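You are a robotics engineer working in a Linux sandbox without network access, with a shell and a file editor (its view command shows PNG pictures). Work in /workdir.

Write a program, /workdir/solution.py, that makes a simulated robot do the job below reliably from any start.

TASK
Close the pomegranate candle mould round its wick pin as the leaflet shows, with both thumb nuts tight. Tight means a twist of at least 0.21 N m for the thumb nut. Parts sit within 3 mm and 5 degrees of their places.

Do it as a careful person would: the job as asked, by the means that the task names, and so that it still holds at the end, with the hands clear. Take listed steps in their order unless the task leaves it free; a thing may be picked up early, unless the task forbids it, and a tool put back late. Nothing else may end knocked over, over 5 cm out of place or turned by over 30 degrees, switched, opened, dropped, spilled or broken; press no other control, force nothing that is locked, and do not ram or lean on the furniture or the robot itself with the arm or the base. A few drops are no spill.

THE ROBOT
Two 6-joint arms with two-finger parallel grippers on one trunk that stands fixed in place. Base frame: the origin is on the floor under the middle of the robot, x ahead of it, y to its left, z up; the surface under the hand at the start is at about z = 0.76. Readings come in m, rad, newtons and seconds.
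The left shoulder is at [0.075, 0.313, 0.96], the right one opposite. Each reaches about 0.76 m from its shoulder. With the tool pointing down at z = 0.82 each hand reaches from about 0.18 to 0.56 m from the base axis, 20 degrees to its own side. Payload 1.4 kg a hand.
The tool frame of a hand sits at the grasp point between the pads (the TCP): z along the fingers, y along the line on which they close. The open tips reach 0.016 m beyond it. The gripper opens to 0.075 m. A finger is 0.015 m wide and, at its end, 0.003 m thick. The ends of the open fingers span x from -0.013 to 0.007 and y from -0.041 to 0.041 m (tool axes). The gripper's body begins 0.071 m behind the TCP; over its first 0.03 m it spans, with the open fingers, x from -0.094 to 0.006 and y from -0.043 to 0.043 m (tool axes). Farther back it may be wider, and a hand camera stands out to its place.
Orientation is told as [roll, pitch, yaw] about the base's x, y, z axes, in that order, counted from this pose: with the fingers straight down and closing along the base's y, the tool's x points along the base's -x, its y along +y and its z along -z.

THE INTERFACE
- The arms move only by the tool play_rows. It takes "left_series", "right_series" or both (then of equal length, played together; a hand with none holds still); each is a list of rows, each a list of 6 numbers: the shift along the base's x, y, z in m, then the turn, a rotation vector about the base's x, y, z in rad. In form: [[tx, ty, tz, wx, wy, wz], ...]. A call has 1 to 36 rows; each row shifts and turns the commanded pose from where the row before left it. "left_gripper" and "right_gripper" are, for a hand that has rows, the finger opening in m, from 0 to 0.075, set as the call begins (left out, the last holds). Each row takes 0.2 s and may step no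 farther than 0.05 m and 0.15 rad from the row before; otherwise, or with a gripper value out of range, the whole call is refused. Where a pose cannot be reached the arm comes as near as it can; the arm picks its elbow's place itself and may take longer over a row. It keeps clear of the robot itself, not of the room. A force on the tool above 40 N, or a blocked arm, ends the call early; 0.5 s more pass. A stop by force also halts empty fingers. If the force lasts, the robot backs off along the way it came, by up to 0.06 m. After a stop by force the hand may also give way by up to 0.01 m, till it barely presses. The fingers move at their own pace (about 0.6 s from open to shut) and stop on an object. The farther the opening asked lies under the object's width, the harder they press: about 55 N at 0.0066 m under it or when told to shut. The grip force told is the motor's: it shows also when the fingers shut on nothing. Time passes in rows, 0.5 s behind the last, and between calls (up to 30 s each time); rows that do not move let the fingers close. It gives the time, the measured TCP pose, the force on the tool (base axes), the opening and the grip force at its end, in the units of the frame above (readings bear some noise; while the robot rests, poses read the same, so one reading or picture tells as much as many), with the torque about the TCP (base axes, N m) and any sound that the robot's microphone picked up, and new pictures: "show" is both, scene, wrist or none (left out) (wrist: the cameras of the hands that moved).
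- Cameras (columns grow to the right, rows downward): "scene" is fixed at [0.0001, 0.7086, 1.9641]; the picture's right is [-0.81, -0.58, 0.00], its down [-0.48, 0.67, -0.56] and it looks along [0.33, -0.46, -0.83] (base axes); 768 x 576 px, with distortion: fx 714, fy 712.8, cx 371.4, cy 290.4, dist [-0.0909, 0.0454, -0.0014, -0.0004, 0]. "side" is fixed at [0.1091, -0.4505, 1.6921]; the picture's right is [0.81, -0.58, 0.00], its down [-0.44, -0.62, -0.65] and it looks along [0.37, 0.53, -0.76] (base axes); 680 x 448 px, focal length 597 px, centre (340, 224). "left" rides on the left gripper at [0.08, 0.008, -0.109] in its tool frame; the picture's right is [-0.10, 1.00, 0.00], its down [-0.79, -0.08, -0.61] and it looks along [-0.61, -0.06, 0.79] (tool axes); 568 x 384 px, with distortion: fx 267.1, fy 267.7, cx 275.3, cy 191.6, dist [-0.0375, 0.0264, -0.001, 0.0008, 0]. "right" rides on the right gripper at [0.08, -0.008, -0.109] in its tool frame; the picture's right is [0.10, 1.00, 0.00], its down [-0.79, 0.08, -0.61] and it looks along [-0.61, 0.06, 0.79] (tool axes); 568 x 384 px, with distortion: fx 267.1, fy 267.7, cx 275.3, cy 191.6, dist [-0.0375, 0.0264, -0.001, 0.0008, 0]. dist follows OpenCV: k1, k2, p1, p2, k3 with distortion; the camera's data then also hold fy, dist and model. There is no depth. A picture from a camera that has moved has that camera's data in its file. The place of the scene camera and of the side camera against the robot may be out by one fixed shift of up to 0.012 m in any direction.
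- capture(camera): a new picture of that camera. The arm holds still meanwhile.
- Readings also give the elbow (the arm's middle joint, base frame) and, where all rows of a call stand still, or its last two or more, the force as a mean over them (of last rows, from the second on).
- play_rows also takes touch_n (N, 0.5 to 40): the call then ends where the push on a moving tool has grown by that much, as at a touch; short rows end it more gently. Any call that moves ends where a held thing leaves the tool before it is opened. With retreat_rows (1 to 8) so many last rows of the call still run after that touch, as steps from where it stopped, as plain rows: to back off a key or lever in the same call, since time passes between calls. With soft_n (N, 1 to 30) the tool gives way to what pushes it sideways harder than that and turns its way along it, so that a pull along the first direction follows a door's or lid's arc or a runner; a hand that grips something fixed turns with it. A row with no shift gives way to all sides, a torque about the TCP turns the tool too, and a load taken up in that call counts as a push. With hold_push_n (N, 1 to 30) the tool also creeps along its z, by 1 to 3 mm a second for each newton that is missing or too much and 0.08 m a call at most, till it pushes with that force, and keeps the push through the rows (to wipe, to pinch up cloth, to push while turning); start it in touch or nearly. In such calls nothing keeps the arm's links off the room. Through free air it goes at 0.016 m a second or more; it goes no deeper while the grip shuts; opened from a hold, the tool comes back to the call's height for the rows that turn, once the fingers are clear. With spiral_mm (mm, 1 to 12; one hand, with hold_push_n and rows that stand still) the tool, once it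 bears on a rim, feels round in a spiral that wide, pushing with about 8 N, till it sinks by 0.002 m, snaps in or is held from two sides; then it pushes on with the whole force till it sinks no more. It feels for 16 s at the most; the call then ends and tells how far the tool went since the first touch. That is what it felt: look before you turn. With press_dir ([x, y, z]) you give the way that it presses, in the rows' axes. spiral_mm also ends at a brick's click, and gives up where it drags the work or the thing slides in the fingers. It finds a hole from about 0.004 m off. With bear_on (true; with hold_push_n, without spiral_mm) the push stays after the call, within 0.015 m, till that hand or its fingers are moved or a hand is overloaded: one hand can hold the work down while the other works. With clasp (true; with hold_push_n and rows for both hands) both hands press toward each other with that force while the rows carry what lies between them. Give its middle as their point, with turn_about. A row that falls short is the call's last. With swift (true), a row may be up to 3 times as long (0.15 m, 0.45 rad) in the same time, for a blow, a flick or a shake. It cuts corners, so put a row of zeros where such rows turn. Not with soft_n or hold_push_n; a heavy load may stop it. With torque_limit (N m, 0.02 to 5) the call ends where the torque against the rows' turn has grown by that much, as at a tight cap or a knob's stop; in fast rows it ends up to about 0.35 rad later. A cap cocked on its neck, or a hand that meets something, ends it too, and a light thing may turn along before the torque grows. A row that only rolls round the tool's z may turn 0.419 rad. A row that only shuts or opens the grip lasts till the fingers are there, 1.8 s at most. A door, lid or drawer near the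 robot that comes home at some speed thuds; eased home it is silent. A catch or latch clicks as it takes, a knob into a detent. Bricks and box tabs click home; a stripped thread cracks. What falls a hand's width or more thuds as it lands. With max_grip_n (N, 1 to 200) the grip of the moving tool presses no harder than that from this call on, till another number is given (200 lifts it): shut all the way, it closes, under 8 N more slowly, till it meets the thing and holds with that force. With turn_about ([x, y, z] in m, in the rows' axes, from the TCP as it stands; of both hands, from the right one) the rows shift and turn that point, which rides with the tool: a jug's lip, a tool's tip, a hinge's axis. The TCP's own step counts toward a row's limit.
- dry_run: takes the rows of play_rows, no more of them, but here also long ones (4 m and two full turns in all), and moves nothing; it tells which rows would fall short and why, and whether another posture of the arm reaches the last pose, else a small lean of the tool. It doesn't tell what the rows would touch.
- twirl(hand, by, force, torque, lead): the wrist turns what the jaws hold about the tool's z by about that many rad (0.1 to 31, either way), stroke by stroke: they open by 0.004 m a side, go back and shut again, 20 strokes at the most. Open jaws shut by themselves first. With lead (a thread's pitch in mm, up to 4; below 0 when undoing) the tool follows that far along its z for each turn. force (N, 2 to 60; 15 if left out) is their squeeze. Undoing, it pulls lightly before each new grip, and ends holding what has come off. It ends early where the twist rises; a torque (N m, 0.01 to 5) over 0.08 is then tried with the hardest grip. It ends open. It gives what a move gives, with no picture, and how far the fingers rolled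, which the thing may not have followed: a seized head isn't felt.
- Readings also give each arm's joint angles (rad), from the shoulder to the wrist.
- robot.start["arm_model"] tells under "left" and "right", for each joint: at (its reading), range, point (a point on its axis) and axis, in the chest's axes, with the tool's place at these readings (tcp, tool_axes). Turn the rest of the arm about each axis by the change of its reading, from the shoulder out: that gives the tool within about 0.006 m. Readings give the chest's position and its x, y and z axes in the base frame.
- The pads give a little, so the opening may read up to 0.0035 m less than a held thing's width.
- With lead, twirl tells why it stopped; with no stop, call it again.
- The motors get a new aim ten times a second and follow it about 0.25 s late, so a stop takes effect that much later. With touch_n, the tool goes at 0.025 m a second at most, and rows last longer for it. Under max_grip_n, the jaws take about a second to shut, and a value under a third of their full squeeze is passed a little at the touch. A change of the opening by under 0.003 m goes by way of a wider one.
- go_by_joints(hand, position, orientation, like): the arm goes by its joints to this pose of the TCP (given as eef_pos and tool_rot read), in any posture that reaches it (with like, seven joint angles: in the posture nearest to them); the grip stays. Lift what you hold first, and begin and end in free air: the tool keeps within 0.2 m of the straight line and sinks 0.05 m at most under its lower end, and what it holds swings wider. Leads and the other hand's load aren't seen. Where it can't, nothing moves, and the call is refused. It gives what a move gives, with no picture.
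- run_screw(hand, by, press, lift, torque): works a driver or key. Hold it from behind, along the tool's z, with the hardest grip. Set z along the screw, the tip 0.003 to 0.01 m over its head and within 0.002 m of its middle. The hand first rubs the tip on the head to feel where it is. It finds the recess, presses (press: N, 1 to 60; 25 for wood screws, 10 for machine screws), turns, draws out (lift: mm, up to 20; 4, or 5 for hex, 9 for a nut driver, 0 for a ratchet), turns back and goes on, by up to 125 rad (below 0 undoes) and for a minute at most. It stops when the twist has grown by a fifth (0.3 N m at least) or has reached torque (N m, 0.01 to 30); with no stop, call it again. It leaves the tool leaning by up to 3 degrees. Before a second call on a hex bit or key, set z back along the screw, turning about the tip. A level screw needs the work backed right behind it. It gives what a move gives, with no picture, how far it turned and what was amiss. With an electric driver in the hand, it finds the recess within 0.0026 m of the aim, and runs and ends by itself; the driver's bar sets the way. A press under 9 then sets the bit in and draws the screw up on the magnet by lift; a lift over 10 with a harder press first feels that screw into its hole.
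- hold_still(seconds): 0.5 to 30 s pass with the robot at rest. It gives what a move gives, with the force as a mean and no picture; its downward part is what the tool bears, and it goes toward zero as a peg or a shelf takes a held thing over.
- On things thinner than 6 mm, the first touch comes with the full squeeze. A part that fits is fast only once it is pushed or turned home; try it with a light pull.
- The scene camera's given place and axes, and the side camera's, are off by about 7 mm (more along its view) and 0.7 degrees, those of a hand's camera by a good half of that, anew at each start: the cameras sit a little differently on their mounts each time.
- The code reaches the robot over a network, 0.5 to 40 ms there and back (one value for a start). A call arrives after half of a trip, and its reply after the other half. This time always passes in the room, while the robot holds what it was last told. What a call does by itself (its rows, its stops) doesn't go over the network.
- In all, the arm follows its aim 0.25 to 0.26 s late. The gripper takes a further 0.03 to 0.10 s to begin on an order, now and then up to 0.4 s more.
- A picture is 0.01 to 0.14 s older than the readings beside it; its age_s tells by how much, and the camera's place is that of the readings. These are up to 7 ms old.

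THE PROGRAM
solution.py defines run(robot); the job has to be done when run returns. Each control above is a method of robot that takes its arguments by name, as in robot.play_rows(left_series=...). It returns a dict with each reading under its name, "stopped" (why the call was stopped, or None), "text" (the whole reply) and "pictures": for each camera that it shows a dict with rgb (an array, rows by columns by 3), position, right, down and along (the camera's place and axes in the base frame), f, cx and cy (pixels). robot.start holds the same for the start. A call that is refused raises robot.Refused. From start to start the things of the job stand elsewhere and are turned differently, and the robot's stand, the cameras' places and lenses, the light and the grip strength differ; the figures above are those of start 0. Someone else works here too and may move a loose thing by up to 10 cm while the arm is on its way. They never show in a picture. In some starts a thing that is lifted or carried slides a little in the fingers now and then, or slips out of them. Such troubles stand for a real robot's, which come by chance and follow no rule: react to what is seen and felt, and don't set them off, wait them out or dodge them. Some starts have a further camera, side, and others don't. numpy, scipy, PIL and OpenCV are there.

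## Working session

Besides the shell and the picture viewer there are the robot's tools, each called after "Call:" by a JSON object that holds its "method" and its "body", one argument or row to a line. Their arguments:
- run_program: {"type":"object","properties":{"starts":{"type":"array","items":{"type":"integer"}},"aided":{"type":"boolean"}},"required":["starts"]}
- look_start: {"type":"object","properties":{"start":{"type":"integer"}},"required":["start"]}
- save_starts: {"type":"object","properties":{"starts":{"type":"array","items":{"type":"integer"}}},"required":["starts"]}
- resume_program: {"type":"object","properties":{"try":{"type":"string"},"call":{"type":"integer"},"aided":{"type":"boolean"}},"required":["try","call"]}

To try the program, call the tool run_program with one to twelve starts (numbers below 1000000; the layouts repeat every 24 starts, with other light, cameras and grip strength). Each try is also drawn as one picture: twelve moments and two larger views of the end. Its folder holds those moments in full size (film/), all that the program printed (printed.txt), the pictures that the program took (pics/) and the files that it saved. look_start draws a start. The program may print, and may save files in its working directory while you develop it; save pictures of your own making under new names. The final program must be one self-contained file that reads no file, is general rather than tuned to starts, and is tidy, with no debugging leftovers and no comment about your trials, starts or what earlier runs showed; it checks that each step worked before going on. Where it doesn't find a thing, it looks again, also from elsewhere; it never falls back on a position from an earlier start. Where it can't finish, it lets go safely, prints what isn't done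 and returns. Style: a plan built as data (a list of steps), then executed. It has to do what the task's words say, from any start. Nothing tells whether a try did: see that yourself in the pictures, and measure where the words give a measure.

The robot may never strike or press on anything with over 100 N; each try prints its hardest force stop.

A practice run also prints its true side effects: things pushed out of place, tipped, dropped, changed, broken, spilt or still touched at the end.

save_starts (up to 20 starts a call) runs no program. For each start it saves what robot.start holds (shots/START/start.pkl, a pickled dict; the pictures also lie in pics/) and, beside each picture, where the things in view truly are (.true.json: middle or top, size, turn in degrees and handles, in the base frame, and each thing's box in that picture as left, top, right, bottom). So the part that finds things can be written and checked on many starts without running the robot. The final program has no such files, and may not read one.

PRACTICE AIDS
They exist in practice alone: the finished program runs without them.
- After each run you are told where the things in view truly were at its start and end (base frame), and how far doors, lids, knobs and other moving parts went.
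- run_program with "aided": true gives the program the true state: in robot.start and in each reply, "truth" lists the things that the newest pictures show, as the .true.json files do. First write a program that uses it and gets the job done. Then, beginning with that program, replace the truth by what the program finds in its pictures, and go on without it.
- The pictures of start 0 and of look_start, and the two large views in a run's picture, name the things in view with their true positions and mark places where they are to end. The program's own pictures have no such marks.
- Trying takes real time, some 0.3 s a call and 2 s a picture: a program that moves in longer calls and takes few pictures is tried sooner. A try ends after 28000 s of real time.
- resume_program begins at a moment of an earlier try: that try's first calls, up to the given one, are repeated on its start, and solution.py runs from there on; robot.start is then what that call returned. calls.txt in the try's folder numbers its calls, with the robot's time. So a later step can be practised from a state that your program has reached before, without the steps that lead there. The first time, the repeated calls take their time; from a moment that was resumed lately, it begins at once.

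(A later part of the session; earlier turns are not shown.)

View /workdir/runs/002_start1/pics/000_scene.png

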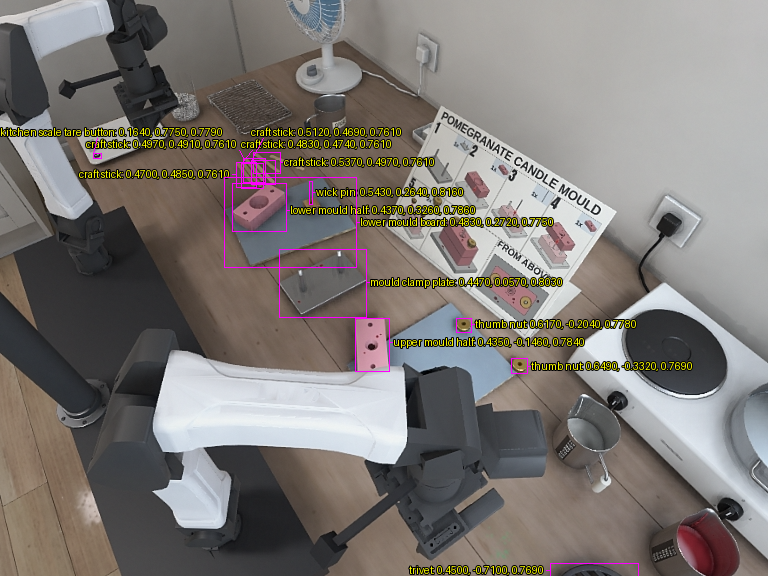

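```bash
cd /workdir; cat > tab.py <<'E'
import json,pickle,glob,numpy as np
for s in range(24):
    d=pickle.load(open(f'shots/{s}/start.pkl','rb'))
    th={}
    for f in glob.glob(f'shots/{s}/pics/*.true.json'):
        for t in json.load(open(f))['things']:
            th[(t['name'],tuple(t['centre']))]=t
    print('---',s,{c:(np.round(p['position'],2).tolist(),p['rgb'].shape[:2],round(p['f'])) for c,p in d['pictures'].items()})
    for k,t in sorted(th.items()):
        if any(w in k[0] for w in('mould','nut','wick','leaf')): print('   ',k[0],t['centre'],t.get('size'),t.get('yaw'),t.get('tilt'),t.get('foot_top_z'))
E
python3 tab.py
```

```text
--- 0 {'scene': ([0.0, 0.71, 1.96], (576, 768), 714), 'right': ([0.2, -0.44, 1.11], (384, 568), 267), 'left': ([0.16, 0.5, 1.11], (384, 568), 267), 'side': ([0.11, -0.45, 1.69], (448, 680), 597)}
    lower mould board [0.489, 0.371, 0.775] [0.2, 0.26, 0.031] -89.0 0 [0.76, 0.791]
    lower mould half [0.559, 0.291, 0.786] [0.122, 0.058, 0.034] 146.0 0 [0.769, 0.803]
    mould clamp plate [0.455, 0.072, 0.803] [0.16, 0.1, 0.085] -72.0 0 [0.76, 0.845]
    thumb nut [0.561, -0.244, 0.778] [0.028, 0.027, 0.018] -61.0 0 [0.769, 0.787]
    thumb nut [0.635, -0.217, 0.778] [0.028, 0.027, 0.018] -33.0 0 [0.769, 0.787]
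    upper mould half [0.475, -0.09, 0.784] [0.122, 0.058, 0.03] 172.0 0 [0.769, 0.799]
    wick pin [0.55, 0.372, 0.816] [0.003, 0.003, 0.085] -90.0 1 [0.773, 0.858]
--- 1 {'scene': ([0.15, -0.56, 1.64], (576, 768), 511), 'right': ([0.18, -0.46, 1.11], (384, 568), 267), 'left': ([0.18, 0.47, 1.11], (384, 568), 267), 'side': ([0.92, -0.57, 1.52], (448, 680), 489)}
    lower mould board [0.483, 0.272, 0.775] [0.2, 0.26, 0.031] -98.0 0 [0.76, 0.791]
    lower mould half [0.437, 0.326, 0.786] [0.122, 0.058, 0.034] 20.0 0 [0.769, 0.803]
    mould clamp plate [0.447, 0.057, 0.803] [0.16, 0.1, 0.085] 179.0 0 [0.76, 0.845]
    thumb nut [0.617, -0.204, 0.778] [0.028, 0.027, 0.018] 155.0 0 [0.769, 0.787]
    thumb nut [0.649, -0.332, 0.769] [0.028, 0.027, 0.018] -65.0 3 [0.759, 0.779]
    upper mould half [0.435, -0.146, 0.784] [0.122, 0.058, 0.03] 59.0 0 [0.769, 0.799]
    wick pin [0.543, 0.264, 0.816] [0.003, 0.003, 0.085] -98.0 1 [0.773, 0.858]
--- 2 {'scene': ([0.92, -0.35, 1.58], (576, 768), 542), 'right': ([0.22, -0.15, 1.14], (384, 568), 267), 'left': ([0.22, 0.15, 1.11], (384, 568), 267), 'side': ([0.06, 0.65, 1.84], (448, 680), 615)}
    lower mould board [0.472, 0.278, 0.775] [0.2, 0.26, 0.031] -92.0 0 [0.76, 0.791]
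    lower mould half [0.381, 0.225, 0.786] [0.122, 0.058, 0.034] 105.0 0 [0.769, 0.803]
    mould clamp plate [0.474, 0.041, 0.803] [0.16, 0.1, 0.085] -82.0 0 [0.76, 0.845]
    thumb nut [0.546, -0.103, 0.769] [0.028, 0.027, 0.018] -114.0 0 [0.76, 0.778]
    thumb nut [0.644, -0.329, 0.778] [0.028, 0.027, 0.018] -91.0 0 [0.769, 0.787]
    upper mould board [0.534, -0.267, 0.764] [0.2, 0.26, 0.009] -91.0 0 [0.76, 0.769]
    upper mould half [0.422, -0.22, 0.784] [0.122, 0.058, 0.03] -155.0 0 [0.769, 0.799]
    wick pin [0.533, 0.277, 0.816] [0.003, 0.003, 0.085] -92.0 1 [0.773, 0.858]
--- 3 {'scene': ([0.9, 0.61, 1.51], (576, 768), 693), 'right': ([0.2, -0.45, 1.11], (384, 568), 267), 'left': ([0.17, 0.49, 1.11], (384, 568), 267), 'side': ([-0.28, 1.26, 1.82], (448, 680), 615)}
    lower mould board [0.514, 0.306, 0.775] [0.2, 0.26, 0.031] -77.0 0 [0.76, 0.791]
    lower mould half [0.406, 0.265, 0.786] [0.122, 0.058, 0.034] -16.0 0 [0.769, 0.803]
    mould clamp plate [0.455, 0.069, 0.803] [0.16, 0.1, 0.085] -92.0 0 [0.76, 0.845]
    thumb nut [0.507, -0.228, 0.778] [0.028, 0.027, 0.018] -101.0 0 [0.769, 0.787]
    thumb nut [0.574, -0.287, 0.778] [0.028, 0.027, 0.018] 34.0 0 [0.769, 0.787]
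    upper mould half [0.482, -0.105, 0.784] [0.122, 0.058, 0.03] -56.0 0 [0.769, 0.799]
    wick pin [0.573, 0.321, 0.816] [0.003, 0.003, 0.085] -77.0 1 [0.773, 0.858]
--- 4 {'scene': ([0.16, 0.55, 1.66], (576, 768), 714), 'right': ([0.18, -0.47, 1.11], (384, 568), 267), 'left': ([0.18, 0.47, 1.11], (384, 568), 267), 'side': ([-0.08, 0.99, 2.22], (448, 680), 615)}
    lower mould board [0.508, 0.276, 0.775] [0.2, 0.26, 0.031] -91.0 0 [0.76, 0.791]
    lower mould half [0.633, 0.243, 0.786] [0.122, 0.058, 0.034] -86.0 0 [0.769, 0.803]
    mould clamp plate [0.451, 0.046, 0.803] [0.16, 0.1, 0.085] -101.0 0 [0.76, 0.845]
    thumb nut [0.517, -0.13, 0.778] [0.028, 0.027, 0.018] -111.0 0 [0.769, 0.787]
    thumb nut [0.536, -0.359, 0.769] [0.028, 0.027, 0.018] 51.0 0 [0.76, 0.778]
    upper mould half [0.641, -0.263, 0.784] [0.122, 0.058, 0.03] -8.0 0 [0.769, 0.799]
    wick pin [0.569, 0.276, 0.815] [0.003, 0.003, 0.085] -91.0 1 [0.773, 0.858]
--- 5 {'scene': ([0.27, -0.67, 1.57], (576, 768), 630), 'right': ([0.19, -0.46, 1.11], (384, 568), 267), 'left': ([0.22, 0.16, 1.11], (384, 568), 267), 'side': ([0.6, 0.58, 1.6], (448, 680), 456)}
    lower mould board [0.509, 0.243, 0.775] [0.2, 0.26, 0.031] -90.0 0 [0.76, 0.791]
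    lower mould half [0.546, 0.326, 0.786] [0.122, 0.058, 0.034] -88.0 0 [0.769, 0.803]
    mould clamp plate [0.43, 0.063, 0.803] [0.16, 0.1, 0.085] -170.0 0 [0.76, 0.845]
    thumb nut [0.55, -0.303, 0.778] [0.028, 0.027, 0.018] -86.0 0 [0.769, 0.787]
    thumb nut [0.65, -0.17, 0.778] [0.028, 0.027, 0.018] -77.0 0 [0.769, 0.787]
    upper mould board [0.527, -0.245, 0.764] [0.2, 0.26, 0.009] -93.0 0 [0.76, 0.769]
    upper mould half [0.624, -0.333, 0.784] [0.122, 0.058, 0.03] -125.0 0 [0.769, 0.799]
    wick pin [0.57, 0.244, 0.816] [0.003, 0.003, 0.085] -90.0 1 [0.773, 0.858]
--- 6 {'scene': ([0.2, 0.64, 1.61], (576, 768), 552), 'right': ([0.19, -0.45, 1.11], (384, 568), 267), 'left': ([0.17, 0.49, 1.14], (384, 568), 267), 'side': ([0.09, -0.84, 1.85], (448, 680), 615)}
    lower mould board [0.468, 0.271, 0.775] [0.2, 0.26, 0.031] -83.0 0 [0.76, 0.791]
    lower mould half [0.494, 0.176, 0.786] [0.122, 0.058, 0.034] 23.0 0 [0.769, 0.803]
    mould clamp plate [0.442, 0.024, 0.803] [0.16, 0.1, 0.085] -90.0 0 [0.76, 0.845]
    thumb nut [0.635, -0.172, 0.778] [0.028, 0.027, 0.018] -7.0 0 [0.769, 0.787]
    thumb nut [0.694, -0.266, 0.769] [0.028, 0.027, 0.018] -121.0 0 [0.76, 0.778]
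    upper mould board [0.525, -0.25, 0.764] [0.2, 0.26, 0.009] -77.0 0 [0.76, 0.769]
    upper mould half [0.469, -0.321, 0.784] [0.122, 0.058, 0.03] 14.0 0 [0.769, 0.799]
    wick pin [0.528, 0.28, 0.816] [0.003, 0.003, 0.085] -83.0 1 [0.773, 0.858]
--- 7 {'scene': ([0.89, -0.7, 1.41], (576, 768), 621), 'right': ([0.16, -0.48, 1.14], (384, 568), 267), 'left': ([0.19, 0.45, 1.11], (384, 568), 267), 'side': ([-0.63, -1.6, 2.01], (448, 680), 615)}
    lower mould board [0.507, 0.216, 0.775] [0.2, 0.26, 0.031] -91.0 0 [0.76, 0.791]
    lower mould half [0.609, 0.299, 0.786] [0.122, 0.058, 0.034] -130.0 0 [0.769, 0.803]
    mould clamp plate [0.447, -0.019, 0.803] [0.16, 0.1, 0.085] -98.0 0 [0.76, 0.845]
    thumb nut [0.54, -0.362, 0.778] [0.028, 0.027, 0.018] 62.0 0 [0.769, 0.787]
    thumb nut [0.593, -0.1, 0.769] [0.028, 0.027, 0.018] 159.0 0 [0.76, 0.778]
    upper mould half [0.401, -0.182, 0.783] [0.122, 0.058, 0.03] 152.0 7 [0.76, 0.806]
    wick pin [0.568, 0.216, 0.816] [0.003, 0.003, 0.085] -91.0 1 [0.773, 0.858]
--- 8 {'scene': ([0.07, 0.56, 1.87], (576, 768), 714), 'right': ([0.18, -0.47, 1.11], (384, 568), 267), 'left': ([0.18, 0.09, 1.11], (384, 568), 267), 'side': ([0.27, -0.72, 1.53], (448, 680), 448)}
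    lower mould board [0.448, 0.185, 0.775] [0.2, 0.26, 0.031] -85.0 0 [0.76, 0.791]
    lower mould half [0.465, 0.238, 0.786] [0.122, 0.058, 0.034] 0.0 0 [0.769, 0.803]
    mould clamp plate [0.455, -0.052, 0.803] [0.16, 0.1, 0.085] -64.0 0 [0.76, 0.845]
    thumb nut [0.539, -0.202, 0.769] [0.028, 0.027, 0.018] 101.0 0 [0.76, 0.778]
    thumb nut [0.574, -0.137, 0.769] [0.028, 0.027, 0.018] -56.0 0 [0.76, 0.778]
    upper mould board [0.519, -0.362, 0.764] [0.2, 0.26, 0.009] -86.0 0 [0.76, 0.769]
    upper mould half [0.458, -0.435, 0.784] [0.122, 0.058, 0.03] -138.0 0 [0.769, 0.799]
    wick pin [0.508, 0.191, 0.816] [0.003, 0.003, 0.085] -85.0 1 [0.773, 0.858]
--- 9 {'scene': ([0.93, -0.45, 1.55], (576, 768), 608), 'right': ([0.19, -0.46, 1.11], (384, 568), 267), 'left': ([0.21, 0.17, 1.11], (384, 568), 267), 'side': ([0.09, -0.53, 1.58], (448, 680), 426)}
    lower mould board [0.488, 0.31, 0.775] [0.2, 0.26, 0.031] -93.0 0 [0.76, 0.791]
    lower mould half [0.372, 0.234, 0.786] [0.122, 0.058, 0.034] -113.0 0 [0.769, 0.803]
    mould clamp plate [0.456, 0.043, 0.803] [0.16, 0.1, 0.085] -83.0 0 [0.76, 0.845]
    thumb nut [0.582, -0.149, 0.778] [0.028, 0.027, 0.018] 179.0 0 [0.769, 0.787]
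    thumb nut [0.584, -0.315, 0.769] [0.028, 0.027, 0.018] 91.0 0 [0.76, 0.778]
    upper mould half [0.471, -0.131, 0.784] [0.122, 0.058, 0.03] -42.0 0 [0.769, 0.799]
    wick pin [0.549, 0.307, 0.816] [0.003, 0.003, 0.085] -93.0 1 [0.773, 0.858]
--- 10 {'scene': ([0.29, 0.48, 1.59], (576, 768), 527), 'right': ([0.22, -0.15, 1.11], (384, 568), 267), 'left': ([0.18, 0.09, 1.11], (384, 568), 267), 'side': ([0.64, -0.64, 1.49], (448, 680), 465)}
    lower mould board [0.5, 0.201, 0.775] [0.2, 0.26, 0.031] -86.0 0 [0.76, 0.791]
    lower mould half [0.461, 0.285, 0.786] [0.122, 0.058, 0.034] 2.0 0 [0.769, 0.803]
    mould clamp plate [0.452, -0.012, 0.803] [0.16, 0.1, 0.085] -96.0 0 [0.76, 0.845]
    thumb nut [0.556, -0.078, 0.769] [0.028, 0.027, 0.018] 97.0 0 [0.76, 0.778]
    thumb nut [0.558, -0.348, 0.778] [0.028, 0.027, 0.018] -59.0 0 [0.769, 0.787]
    upper mould board [0.512, -0.268, 0.764] [0.2, 0.26, 0.009] -94.0 0 [0.76, 0.769]
    upper mould half [0.375, -0.268, 0.783] [0.122, 0.058, 0.03] -110.0 11 [0.76, 0.806]
    wick pin [0.561, 0.206, 0.816] [0.003, 0.003, 0.085] -86.0 1 [0.773, 0.858]
--- 11 {'scene': ([0.12, -0.72, 1.39], (576, 768), 618), 'right': ([0.21, -0.18, 1.14], (384, 568), 267), 'left': ([0.19, 0.07, 1.11], (384, 568), 267), 'side': ([-0.18, -1.29, 1.78], (448, 680), 615)}
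    lower mould board [0.513, 0.152, 0.775] [0.2, 0.26, 0.031] -99.0 0 [0.76, 0.791]
    lower mould half [0.415, 0.224, 0.786] [0.122, 0.058, 0.034] -38.0 0 [0.769, 0.803]
    mould clamp plate [0.444, -0.097, 0.803] [0.16, 0.1, 0.085] -71.0 0 [0.76, 0.845]
    thumb nut [0.505, -0.428, 0.778] [0.028, 0.027, 0.018] -55.0 0 [0.769, 0.787]
    thumb nut [0.526, -0.223, 0.772] [0.028, 0.027, 0.018] 58.0 62 [0.752, 0.791]
    upper mould board [0.51, -0.34, 0.764] [0.2, 0.26, 0.009] -90.0 0 [0.76, 0.769]
    upper mould half [0.388, -0.255, 0.783] [0.122, 0.058, 0.03] -12.0 7 [0.76, 0.807]
    wick pin [0.573, 0.143, 0.816] [0.003, 0.003, 0.085] -99.0 1 [0.773, 0.858]
--- 12 {'scene': ([0.11, 0.5, 1.66], (576, 768), 512), 'right': ([0.17, -0.48, 1.11], (384, 568), 267), 'left': ([0.19, 0.46, 1.11], (384, 568), 267), 'side': ([0.09, -0.5, 1.66], (448, 680), 615)}
    lower mould board [0.448, 0.238, 0.775] [0.2, 0.26, 0.031] -90.0 0 [0.76, 0.791]
    lower mould half [0.447, 0.168, 0.786] [0.122, 0.058, 0.034] 164.0 0 [0.769, 0.803]
    mould clamp plate [0.436, -0.027, 0.803] [0.16, 0.1, 0.085] -101.0 0 [0.76, 0.845]
    thumb nut [0.533, -0.175, 0.769] [0.028, 0.027, 0.018] 121.0 0 [0.76, 0.778]
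    thumb nut [0.544, -0.311, 0.778] [0.028, 0.027, 0.018] -29.0 0 [0.769, 0.787]
    upper mould board [0.514, -0.339, 0.764] [0.2, 0.26, 0.009] -79.0 0 [0.76, 0.769]
    upper mould half [0.578, -0.398, 0.784] [0.122, 0.058, 0.03] 6.0 0 [0.769, 0.799]
    wick pin [0.509, 0.239, 0.816] [0.003, 0.003, 0.085] -90.0 1 [0.773, 0.858]
--- 13 {'scene': ([-0.15, 1.22, 1.87], (576, 768), 714), 'right': ([0.2, -0.44, 1.11], (384, 568), 267), 'left': ([0.22, 0.15, 1.11], (384, 568), 267), 'side': ([0.89, -0.42, 1.6], (448, 680), 502)}
    lower mould board [0.51, 0.306, 0.775] [0.2, 0.26, 0.031] -91.0 0 [0.76, 0.791]
    lower mould half [0.372, 0.348, 0.785] [0.122, 0.058, 0.034] 125.0 8 [0.76, 0.81]
    mould clamp plate [0.436, 0.099, 0.803] [0.16, 0.1, 0.085] -87.0 0 [0.76, 0.845]
    thumb nut [0.604, -0.258, 0.769] [0.028, 0.027, 0.018] -42.0 0 [0.76, 0.778]
    thumb nut [0.638, -0.175, 0.778] [0.028, 0.027, 0.018] 65.0 0 [0.769, 0.787]
    upper mould board [0.514, -0.121, 0.764] [0.2, 0.26, 0.009] -85.0 0 [0.76, 0.769]
    upper mould half [0.421, -0.183, 0.784] [0.122, 0.058, 0.03] 90.0 0 [0.769, 0.799]
    wick pin [0.571, 0.306, 0.816] [0.003, 0.003, 0.085] -91.0 1 [0.773, 0.858]
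--- 14 {'scene': ([0.7, 0.7, 1.48], (576, 768), 714), 'right': ([0.14, -0.51, 1.11], (384, 568), 267), 'left': ([0.21, 0.42, 1.11], (384, 568), 267), 'side': ([-0.93, 1.16, 2.17], (448, 680), 615)}
    lower mould board [0.474, 0.165, 0.775] [0.2, 0.26, 0.031] -99.0 0 [0.76, 0.791]
    lower mould half [0.384, 0.091, 0.786] [0.122, 0.058, 0.034] -97.0 0 [0.769, 0.803]
    mould clamp plate [0.459, -0.086, 0.803] [0.16, 0.1, 0.085] -82.0 0 [0.76, 0.845]
    thumb nut [0.564, -0.432, 0.778] [0.028, 0.027, 0.018] 12.0 0 [0.769, 0.787]
    thumb nut [0.643, -0.435, 0.778] [0.028, 0.027, 0.018] -139.0 0 [0.769, 0.787]
    upper mould board [0.509, -0.381, 0.764] [0.2, 0.26, 0.009] -85.0 0 [0.76, 0.769]
    upper mould half [0.417, -0.424, 0.784] [0.122, 0.058, 0.03] -135.0 0 [0.769, 0.799]
    wick pin [0.535, 0.156, 0.816] [0.003, 0.003, 0.085] -99.0 1 [0.773, 0.858]
--- 15 {'scene': ([0.23, 0.55, 1.66], (576, 768), 492), 'right': ([0.22, -0.14, 1.11], (384, 568), 267), 'left': ([0.2, 0.44, 1.11], (384, 568), 267), 'side': ([0.86, 0.42, 1.66], (448, 680), 611)}
    lower mould board [0.53, 0.186, 0.775] [0.2, 0.26, 0.031] -90.0 0 [0.76, 0.791]
    lower mould half [0.4, 0.14, 0.786] [0.122, 0.058, 0.034] -99.0 0 [0.769, 0.803]
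    mould clamp plate [0.441, -0.025, 0.803] [0.16, 0.1, 0.085] -85.0 0 [0.76, 0.845]
    thumb nut [0.559, -0.366, 0.778] [0.028, 0.027, 0.018] 104.0 0 [0.769, 0.787]
    thumb nut [0.692, -0.329, 0.769] [0.028, 0.027, 0.018] -34.0 0 [0.76, 0.778]
    upper mould board [0.521, -0.287, 0.764] [0.2, 0.26, 0.009] -82.0 0 [0.76, 0.769]
    upper mould half [0.475, -0.335, 0.784] [0.122, 0.058, 0.03] 106.0 0 [0.769, 0.799]
    wick pin [0.591, 0.186, 0.816] [0.003, 0.003, 0.085] -90.0 1 [0.773, 0.858]
--- 16 {'scene': ([0.13, -0.43, 1.67], (576, 768), 673), 'right': ([0.2, -0.44, 1.11], (384, 568), 267), 'left': ([0.22, 0.15, 1.11], (384, 568), 267), 'side': ([0.98, -0.93, 1.56], (448, 680), 615)}
    lower mould board [0.497, 0.258, 0.775] [0.2, 0.26, 0.031] -90.0 0 [0.76, 0.791]
    lower mould half [0.44, 0.33, 0.786] [0.122, 0.058, 0.034] 139.0 0 [0.769, 0.803]
    mould clamp plate [0.445, 0.031, 0.803] [0.16, 0.1, 0.085] -108.0 0 [0.76, 0.845]
    thumb nut [0.557, -0.286, 0.778] [0.028, 0.027, 0.018] -76.0 0 [0.769, 0.787]
    thumb nut [0.615, -0.065, 0.769] [0.028, 0.027, 0.018] 23.0 0 [0.76, 0.778]
    upper mould board [0.519, -0.251, 0.764] [0.2, 0.26, 0.009] -92.0 0 [0.76, 0.769]
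    upper mould half [0.385, -0.173, 0.783] [0.122, 0.058, 0.03] 158.0 7 [0.76, 0.807]
    wick pin [0.558, 0.258, 0.816] [0.003, 0.003, 0.085] -90.0 1 [0.773, 0.858]
--- 17 {'scene': ([0.66, -0.73, 1.45], (576, 768), 603), 'right': ([0.2, -0.45, 1.11], (384, 568), 267), 'left': ([0.16, 0.49, 1.11], (384, 568), 267), 'side': ([0.06, 0.5, 1.66], (448, 680), 615)}
    lower mould board [0.467, 0.322, 0.775] [0.2, 0.26, 0.031] -86.0 0 [0.76, 0.791]
    lower mould half [0.459, 0.37, 0.786] [0.122, 0.058, 0.034] 7.0 0 [0.769, 0.803]
    mould clamp plate [0.447, 0.038, 0.803] [0.16, 0.1, 0.085] -117.0 0 [0.76, 0.845]
    thumb nut [0.563, -0.183, 0.778] [0.028, 0.027, 0.018] 18.0 0 [0.769, 0.787]
    thumb nut [0.624, -0.094, 0.778] [0.028, 0.027, 0.018] 23.0 0 [0.769, 0.787]
    upper mould half [0.49, -0.281, 0.784] [0.122, 0.058, 0.03] -152.0 0 [0.769, 0.799]
    wick pin [0.527, 0.327, 0.816] [0.003, 0.003, 0.085] -86.0 1 [0.773, 0.858]
--- 18 {'scene': ([-0.03, -0.57, 1.97], (576, 768), 714), 'right': ([0.2, -0.43, 1.11], (384, 568), 267), 'left': ([0.26, 0.27, 1.11], (384, 568), 267), 'side': ([0.51, -0.7, 1.52], (448, 680), 560)}
    lower mould board [0.469, 0.349, 0.775] [0.2, 0.26, 0.031] -86.0 0 [0.76, 0.791]
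    lower mould half [0.376, 0.402, 0.786] [0.122, 0.058, 0.034] -173.0 0 [0.769, 0.803]
    mould clamp plate [0.449, 0.112, 0.803] [0.16, 0.1, 0.085] -69.0 0 [0.76, 0.845]
    thumb nut [0.633, -0.215, 0.778] [0.028, 0.027, 0.018] 129.0 0 [0.769, 0.787]
    thumb nut [0.649, -0.133, 0.778] [0.028, 0.027, 0.018] 19.0 0 [0.769, 0.787]
    upper mould half [0.406, -0.087, 0.784] [0.122, 0.058, 0.03] -105.0 0 [0.769, 0.799]
    wick pin [0.529, 0.354, 0.816] [0.003, 0.003, 0.085] -86.0 1 [0.773, 0.858]
--- 19 {'scene': ([0.13, -0.52, 1.67], (576, 768), 501), 'right': ([0.18, -0.47, 1.11], (384, 568), 267), 'left': ([0.18, 0.47, 1.13], (384, 568), 267), 'side': ([0.1, 0.5, 1.67], (448, 680), 615)}
    lower mould half [0.417, 0.198, 0.786] [0.122, 0.058, 0.034] 30.0 0 [0.769, 0.803]
    mould clamp plate [0.457, 0.02, 0.803] [0.16, 0.1, 0.085] -84.0 0 [0.76, 0.845]
    thumb nut [0.506, -0.275, 0.778] [0.028, 0.027, 0.018] 102.0 0 [0.769, 0.787]
    thumb nut [0.585, -0.274, 0.778] [0.028, 0.027, 0.018] -161.0 0 [0.769, 0.787]
    upper mould board [0.507, -0.266, 0.764] [0.2, 0.26, 0.009] -91.0 0 [0.76, 0.769]
    upper mould half [0.482, -0.179, 0.784] [0.122, 0.058, 0.03] -112.0 0 [0.769, 0.799]
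    wick pin [0.595, 0.258, 0.816] [0.003, 0.003, 0.085] -92.0 1 [0.773, 0.858]
--- 20 {'scene': ([-0.01, 0.39, 1.88], (576, 768), 714), 'right': ([0.17, -0.48, 1.11], (384, 568), 267), 'left': ([0.22, 0.14, 1.11], (384, 568), 267), 'side': ([0.63, -0.72, 1.51], (448, 680), 488)}
    lower mould board [0.508, 0.173, 0.775] [0.2, 0.26, 0.031] -84.0 0 [0.76, 0.791]
    lower mould half [0.539, 0.086, 0.786] [0.122, 0.058, 0.034] 30.0 0 [0.769, 0.803]
    mould clamp plate [0.428, -0.078, 0.803] [0.16, 0.1, 0.085] -102.0 0 [0.76, 0.845]
    thumb nut [0.607, -0.313, 0.778] [0.028, 0.027, 0.018] 100.0 0 [0.769, 0.787]
    thumb nut [0.627, -0.172, 0.769] [0.028, 0.027, 0.018] 71.0 0 [0.76, 0.778]
    upper mould board [0.515, -0.364, 0.764] [0.2, 0.26, 0.009] -77.0 0 [0.76, 0.769]
    upper mould half [0.417, -0.301, 0.784] [0.122, 0.058, 0.03] 78.0 0 [0.769, 0.799]
    wick pin [0.568, 0.18, 0.815] [0.003, 0.003, 0.085] -84.0 1 [0.773, 0.858]
--- 21 {'scene': ([0.23, -0.68, 1.4], (576, 768), 578), 'right': ([0.18, -0.1, 1.11], (384, 568), 267), 'left': ([0.15, 0.5, 1.11], (384, 568), 267), 'side': ([0.93, 0.7, 1.4], (448, 680), 601)}
    lower mould board [0.529, 0.328, 0.775] [0.2, 0.26, 0.031] -93.0 0 [0.76, 0.791]
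    lower mould half [0.435, 0.383, 0.786] [0.122, 0.058, 0.034] -157.0 0 [0.769, 0.803]
    mould clamp plate [0.456, 0.106, 0.803] [0.16, 0.1, 0.085] -90.0 0 [0.76, 0.845]
    thumb nut [0.533, -0.233, 0.778] [0.028, 0.027, 0.018] 50.0 0 [0.769, 0.787]
    thumb nut [0.636, 0.016, 0.769] [0.028, 0.027, 0.018] -166.0 0 [0.76, 0.778]
    upper mould board [0.521, -0.207, 0.764] [0.2, 0.26, 0.009] -84.0 0 [0.76, 0.769]
    upper mould half [0.431, -0.275, 0.784] [0.122, 0.058, 0.03] 133.0 0 [0.769, 0.799]
    wick pin [0.59, 0.326, 0.816] [0.003, 0.003, 0.085] -93.0 1 [0.773, 0.858]
--- 22 {'scene': ([0.16, 0.63, 1.84], (576, 768), 714), 'right': ([0.22, -0.16, 1.11], (384, 568), 267), 'left': ([0.18, 0.09, 1.11], (384, 568), 267), 'side': ([0.46, -0.78, 1.41], (448, 680), 467)}
    lower mould board [0.432, 0.155, 0.775] [0.2, 0.26, 0.031] -85.0 0 [0.76, 0.791]
    lower mould half [0.442, 0.226, 0.786] [0.122, 0.058, 0.034] -161.0 0 [0.769, 0.803]
    mould clamp plate [0.454, -0.119, 0.803] [0.16, 0.1, 0.085] -63.0 0 [0.76, 0.845]
    thumb nut [0.599, -0.346, 0.778] [0.028, 0.027, 0.018] -64.0 0 [0.769, 0.787]
    thumb nut [0.672, -0.212, 0.769] [0.028, 0.027, 0.018] -121.0 0 [0.76, 0.778]
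    upper mould board [0.51, -0.34, 0.764] [0.2, 0.26, 0.009] -90.0 0 [0.76, 0.769]
    upper mould half [0.449, -0.4, 0.784] [0.122, 0.058, 0.03] -162.0 0 [0.769, 0.799]
    wick pin [0.493, 0.161, 0.816] [0.003, 0.003, 0.085] -85.0 2 [0.773, 0.858]
--- 23 {'scene': ([0.76, -0.75, 1.87], (576, 768), 714), 'right': ([0.22, -0.4, 1.11], (384, 568), 267), 'left': ([0.23, 0.3, 1.11], (384, 568), 267), 'side': ([0.22, -0.54, 1.61], (448, 680), 615)}
    lower mould board [0.495, 0.354, 0.775] [0.2, 0.26, 0.031] -94.0 0 [0.76, 0.791]
    lower mould half [0.4, 0.322, 0.786] [0.122, 0.058, 0.034] 68.0 0 [0.769, 0.803]
    mould clamp plate [0.432, 0.135, 0.803] [0.16, 0.1, 0.085] -97.0 0 [0.76, 0.845]
    thumb nut [0.599, 0.042, 0.769] [0.028, 0.027, 0.018] 44.0 0 [0.76, 0.778]
    thumb nut [0.63, -0.104, 0.778] [0.028, 0.027, 0.018] -18.0 0 [0.769, 0.787]
    upper mould board [0.515, -0.142, 0.764] [0.2, 0.26, 0.009] -87.0 0 [0.76, 0.769]
    upper mould half [0.488, -0.239, 0.784] [0.122, 0.058, 0.03] 11.0 0 [0.769, 0.799]
    wick pin [0.556, 0.351, 0.816] [0.003, 0.003, 0.085] -94.0 1 [0.773, 0.858]
```

```bash
cd /workdir; mkdir -p v; python3 -c "
import cv2,numpy as np
for k in range(2):
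    ims=[cv2.resize(cv2.imread(f'shots/{s}/pics/000_scene.png'),(512,384),interpolation=cv2.INTER_AREA) for s in range(12*k,12*k+12)]
    cv2.imwrite(f'v/m{k}.png',np.vstack([np.hstack(ims[i*4:i*4+4]) for i in range(3)]))
"
```

```text
(no output)
```

View /workdir/v/m0.png

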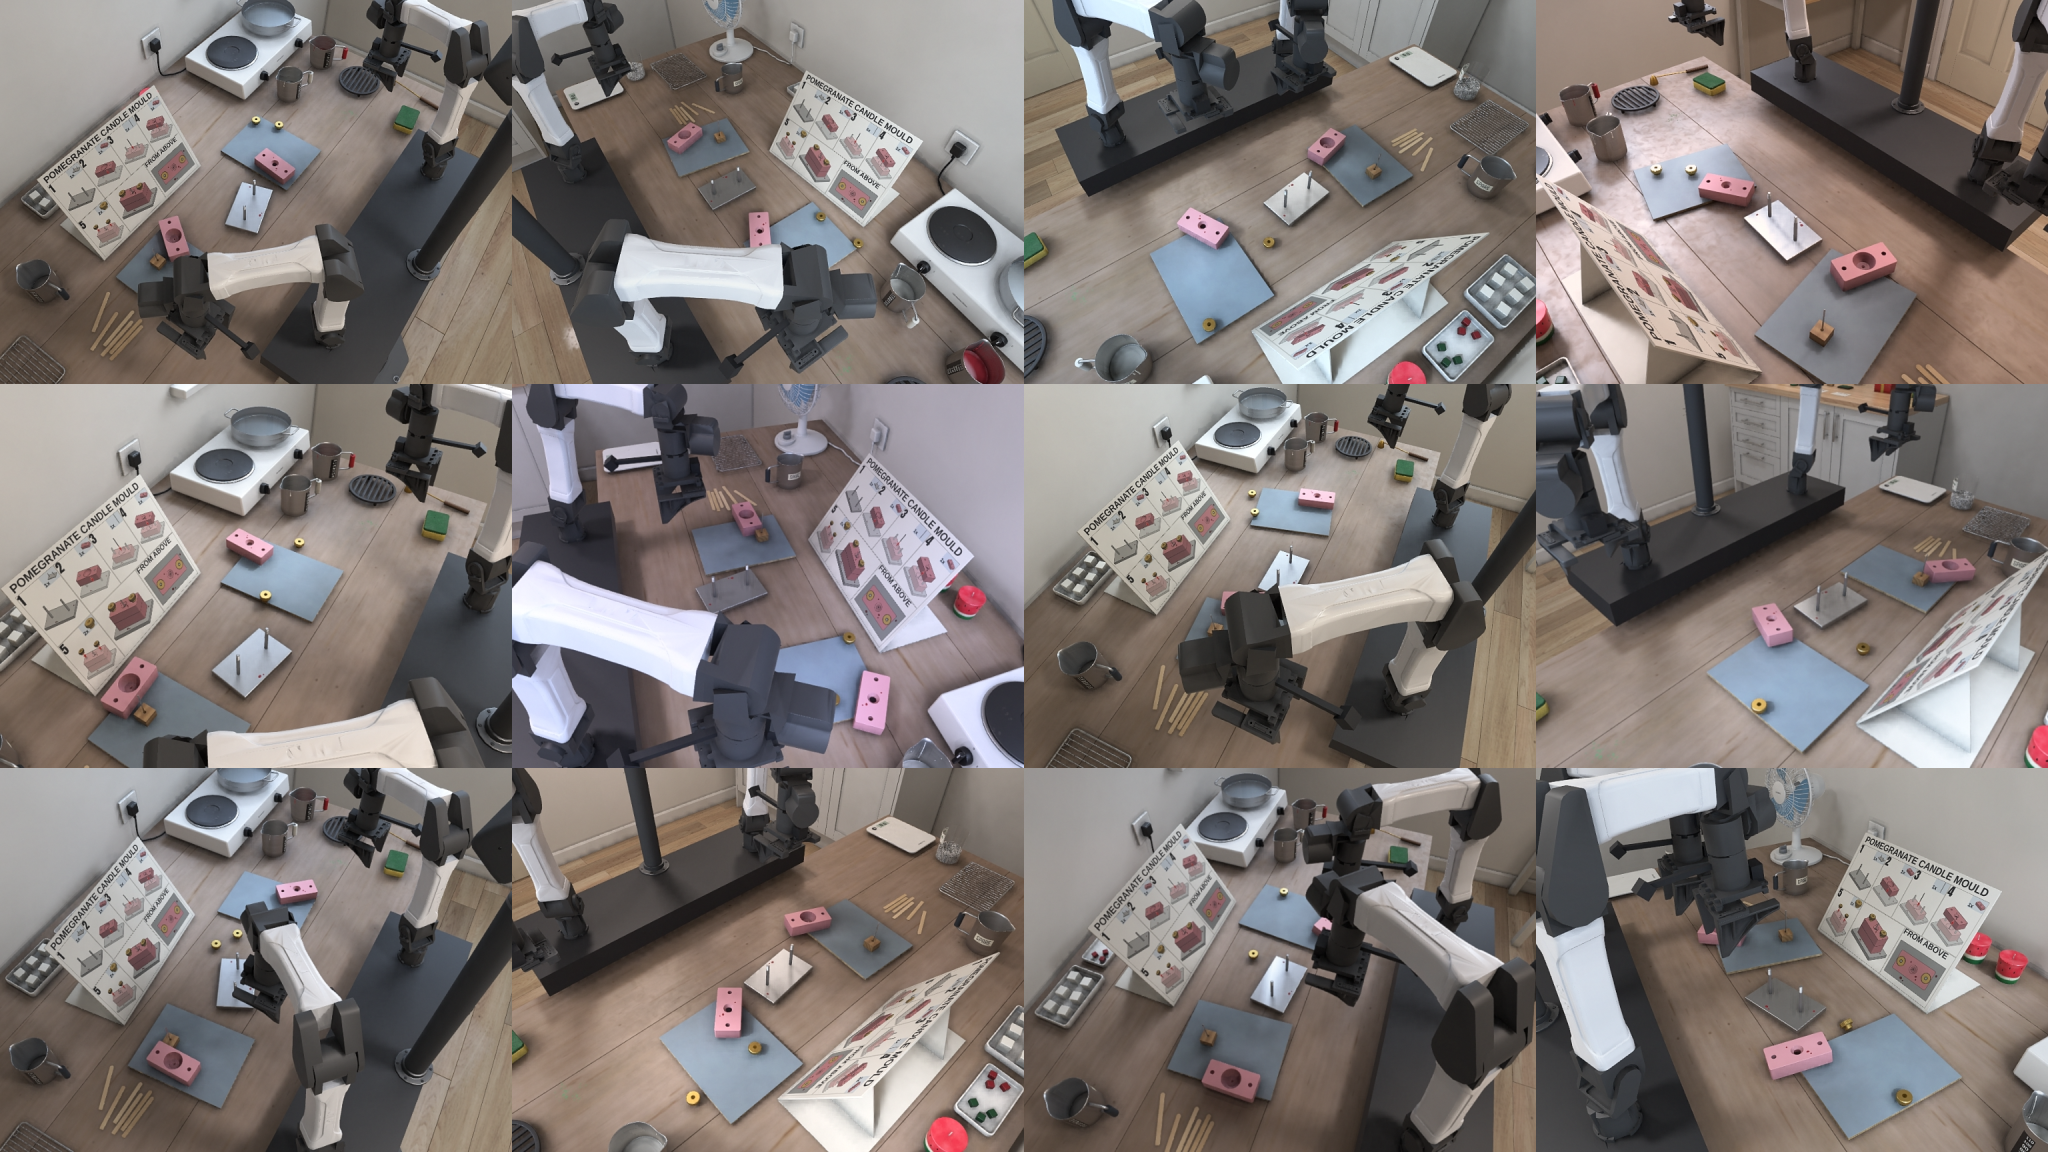

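View /workdir/v/m1.png

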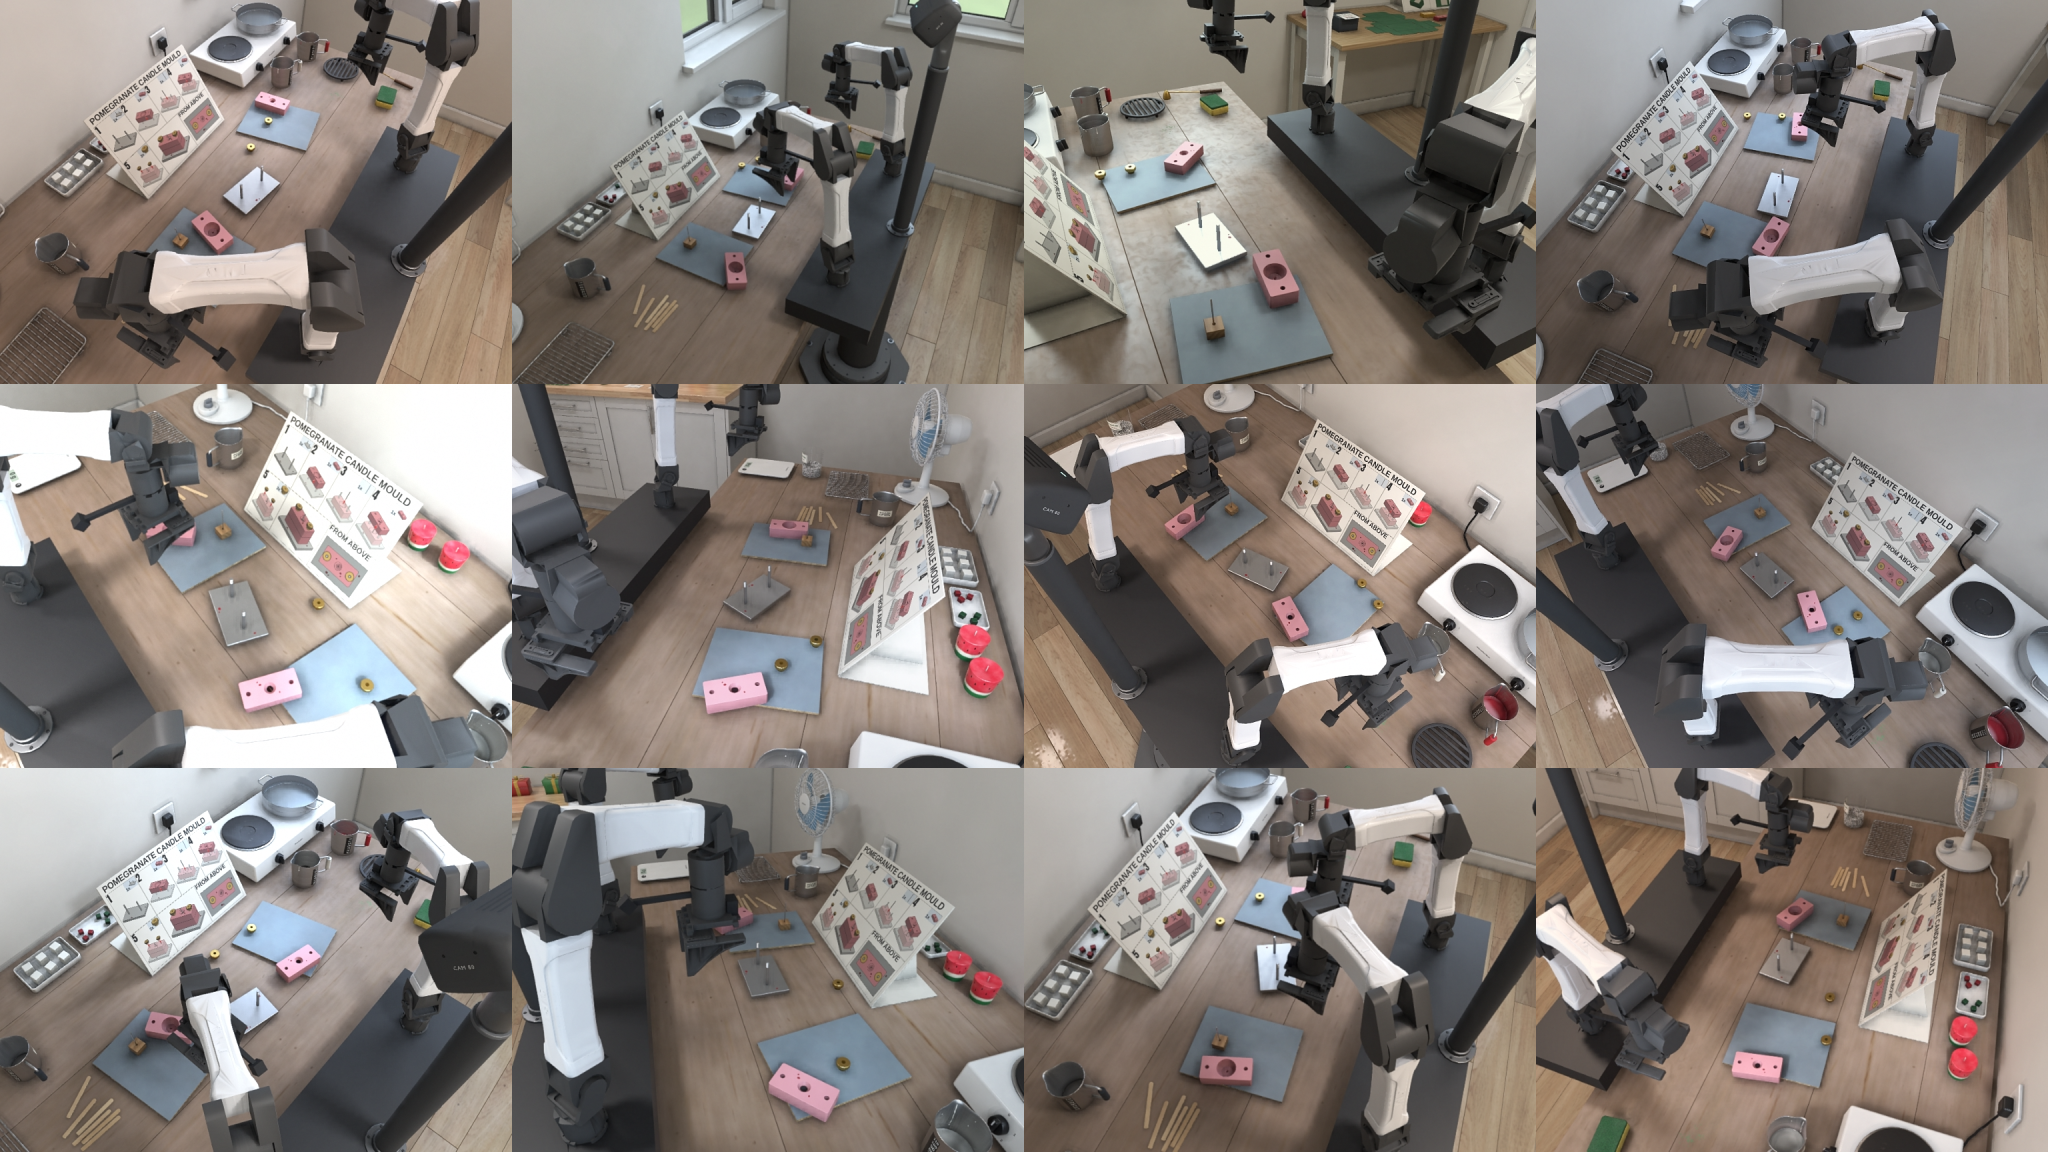

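```bash
cd /workdir; python3 -c "
import cv2,numpy as np
a=cv2.imread('shots/4/pics/000_scene.png')[120:480,0:320]
a=cv2.resize(a,None,fx=4,fy=4,interpolation=cv2.INTER_CUBIC)
cv2.imwrite('v/a.png',a)
"
cat > solution.py <<'E'
import numpy as np, cv2, pickle
from scipy.spatial.transform import Rotation as Rot
R0=np.diag([-1.,1,-1])
def rmat(rpy): return Rot.from_euler('xyz',rpy).as_matrix()@R0
def run(robot):
    st={'r':robot.start}
    cmd={h:(np.array(robot.start[h+'_eef_pos']),rmat(robot.start[h+'_tool_rot'])) for h in('left','right')}
    print([k for k in dir(robot) if not k.startswith('_')])
    def go(h,p,rpy,show='none',grip=None):
        p0,Ra=cmd[h]; Rb=rmat(rpy); d=np.array(p)-p0; w=Rot.from_matrix(Rb@Ra.T).as_rotvec()
        n=int(max(np.linalg.norm(d)/0.03,np.linalg.norm(w)/0.1))+1
        rows=[list(d/n)+list(w/n)]*n
        kw={h+'_series':rows,'show':show}
        if grip is not None: kw[h+'_gripper']=grip
        r=robot.play_rows(**kw); cmd[h]=(np.array(p),Rb)
        print('GO',h,p,rpy); print(r['text'])
        return r
    T={}
    for t in robot.start['truth']['things'] if isinstance(robot.start['truth'],dict) else robot.start['truth']:
        print(t); T.setdefault(t['name'],t)
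    go('left',[0.40,0.15,1.0],[0,-0.6,0],'wrist')
    go('left',[0.50,0.2,0.98],[0,-0.7,0],'wrist')
    go('left',[0.50,0.05,0.98],[0,-0.7,0],'wrist')
    go('left',[0.55,0.12,0.92],[0,-0.7,0],'wrist')
    p=T['mould clamp plate']['centre']
    go('left',[p[0]-0.02,p[1],0.89],[0,0,0],'wrist')
    p=T['lower mould half']['centre']
    go('left',[p[0]-0.02,p[1],0.89],[0,0,0],'wrist')
    go('left',[p[0]-0.0,p[1],0.84],[0,0,0],'wrist')
    go('left',[p[0]-0.02,p[1],0.89],[0,0,0])
    p=T['wick pin']['centre']
    go('left',[p[0]-0.02,p[1],0.89],[0,0,0],'wrist')
    p=T['upper mould half']['centre']
    go('right',[p[0]-0.02,p[1],0.89],[0,0,0],'wrist')
    go('right',[p[0],p[1],0.84],[0,0,0],'wrist')
    go('right',[p[0]-0.02,p[1],0.89],[0,0,0])
    p=T['thumb nut']['centre']
    go('right',[p[0]-0.02,p[1],0.85],[0,0,0],'wrist')
    go('right',[p[0],p[1],0.80],[0,0,0],'both')
E
```

```text
(no output)
```

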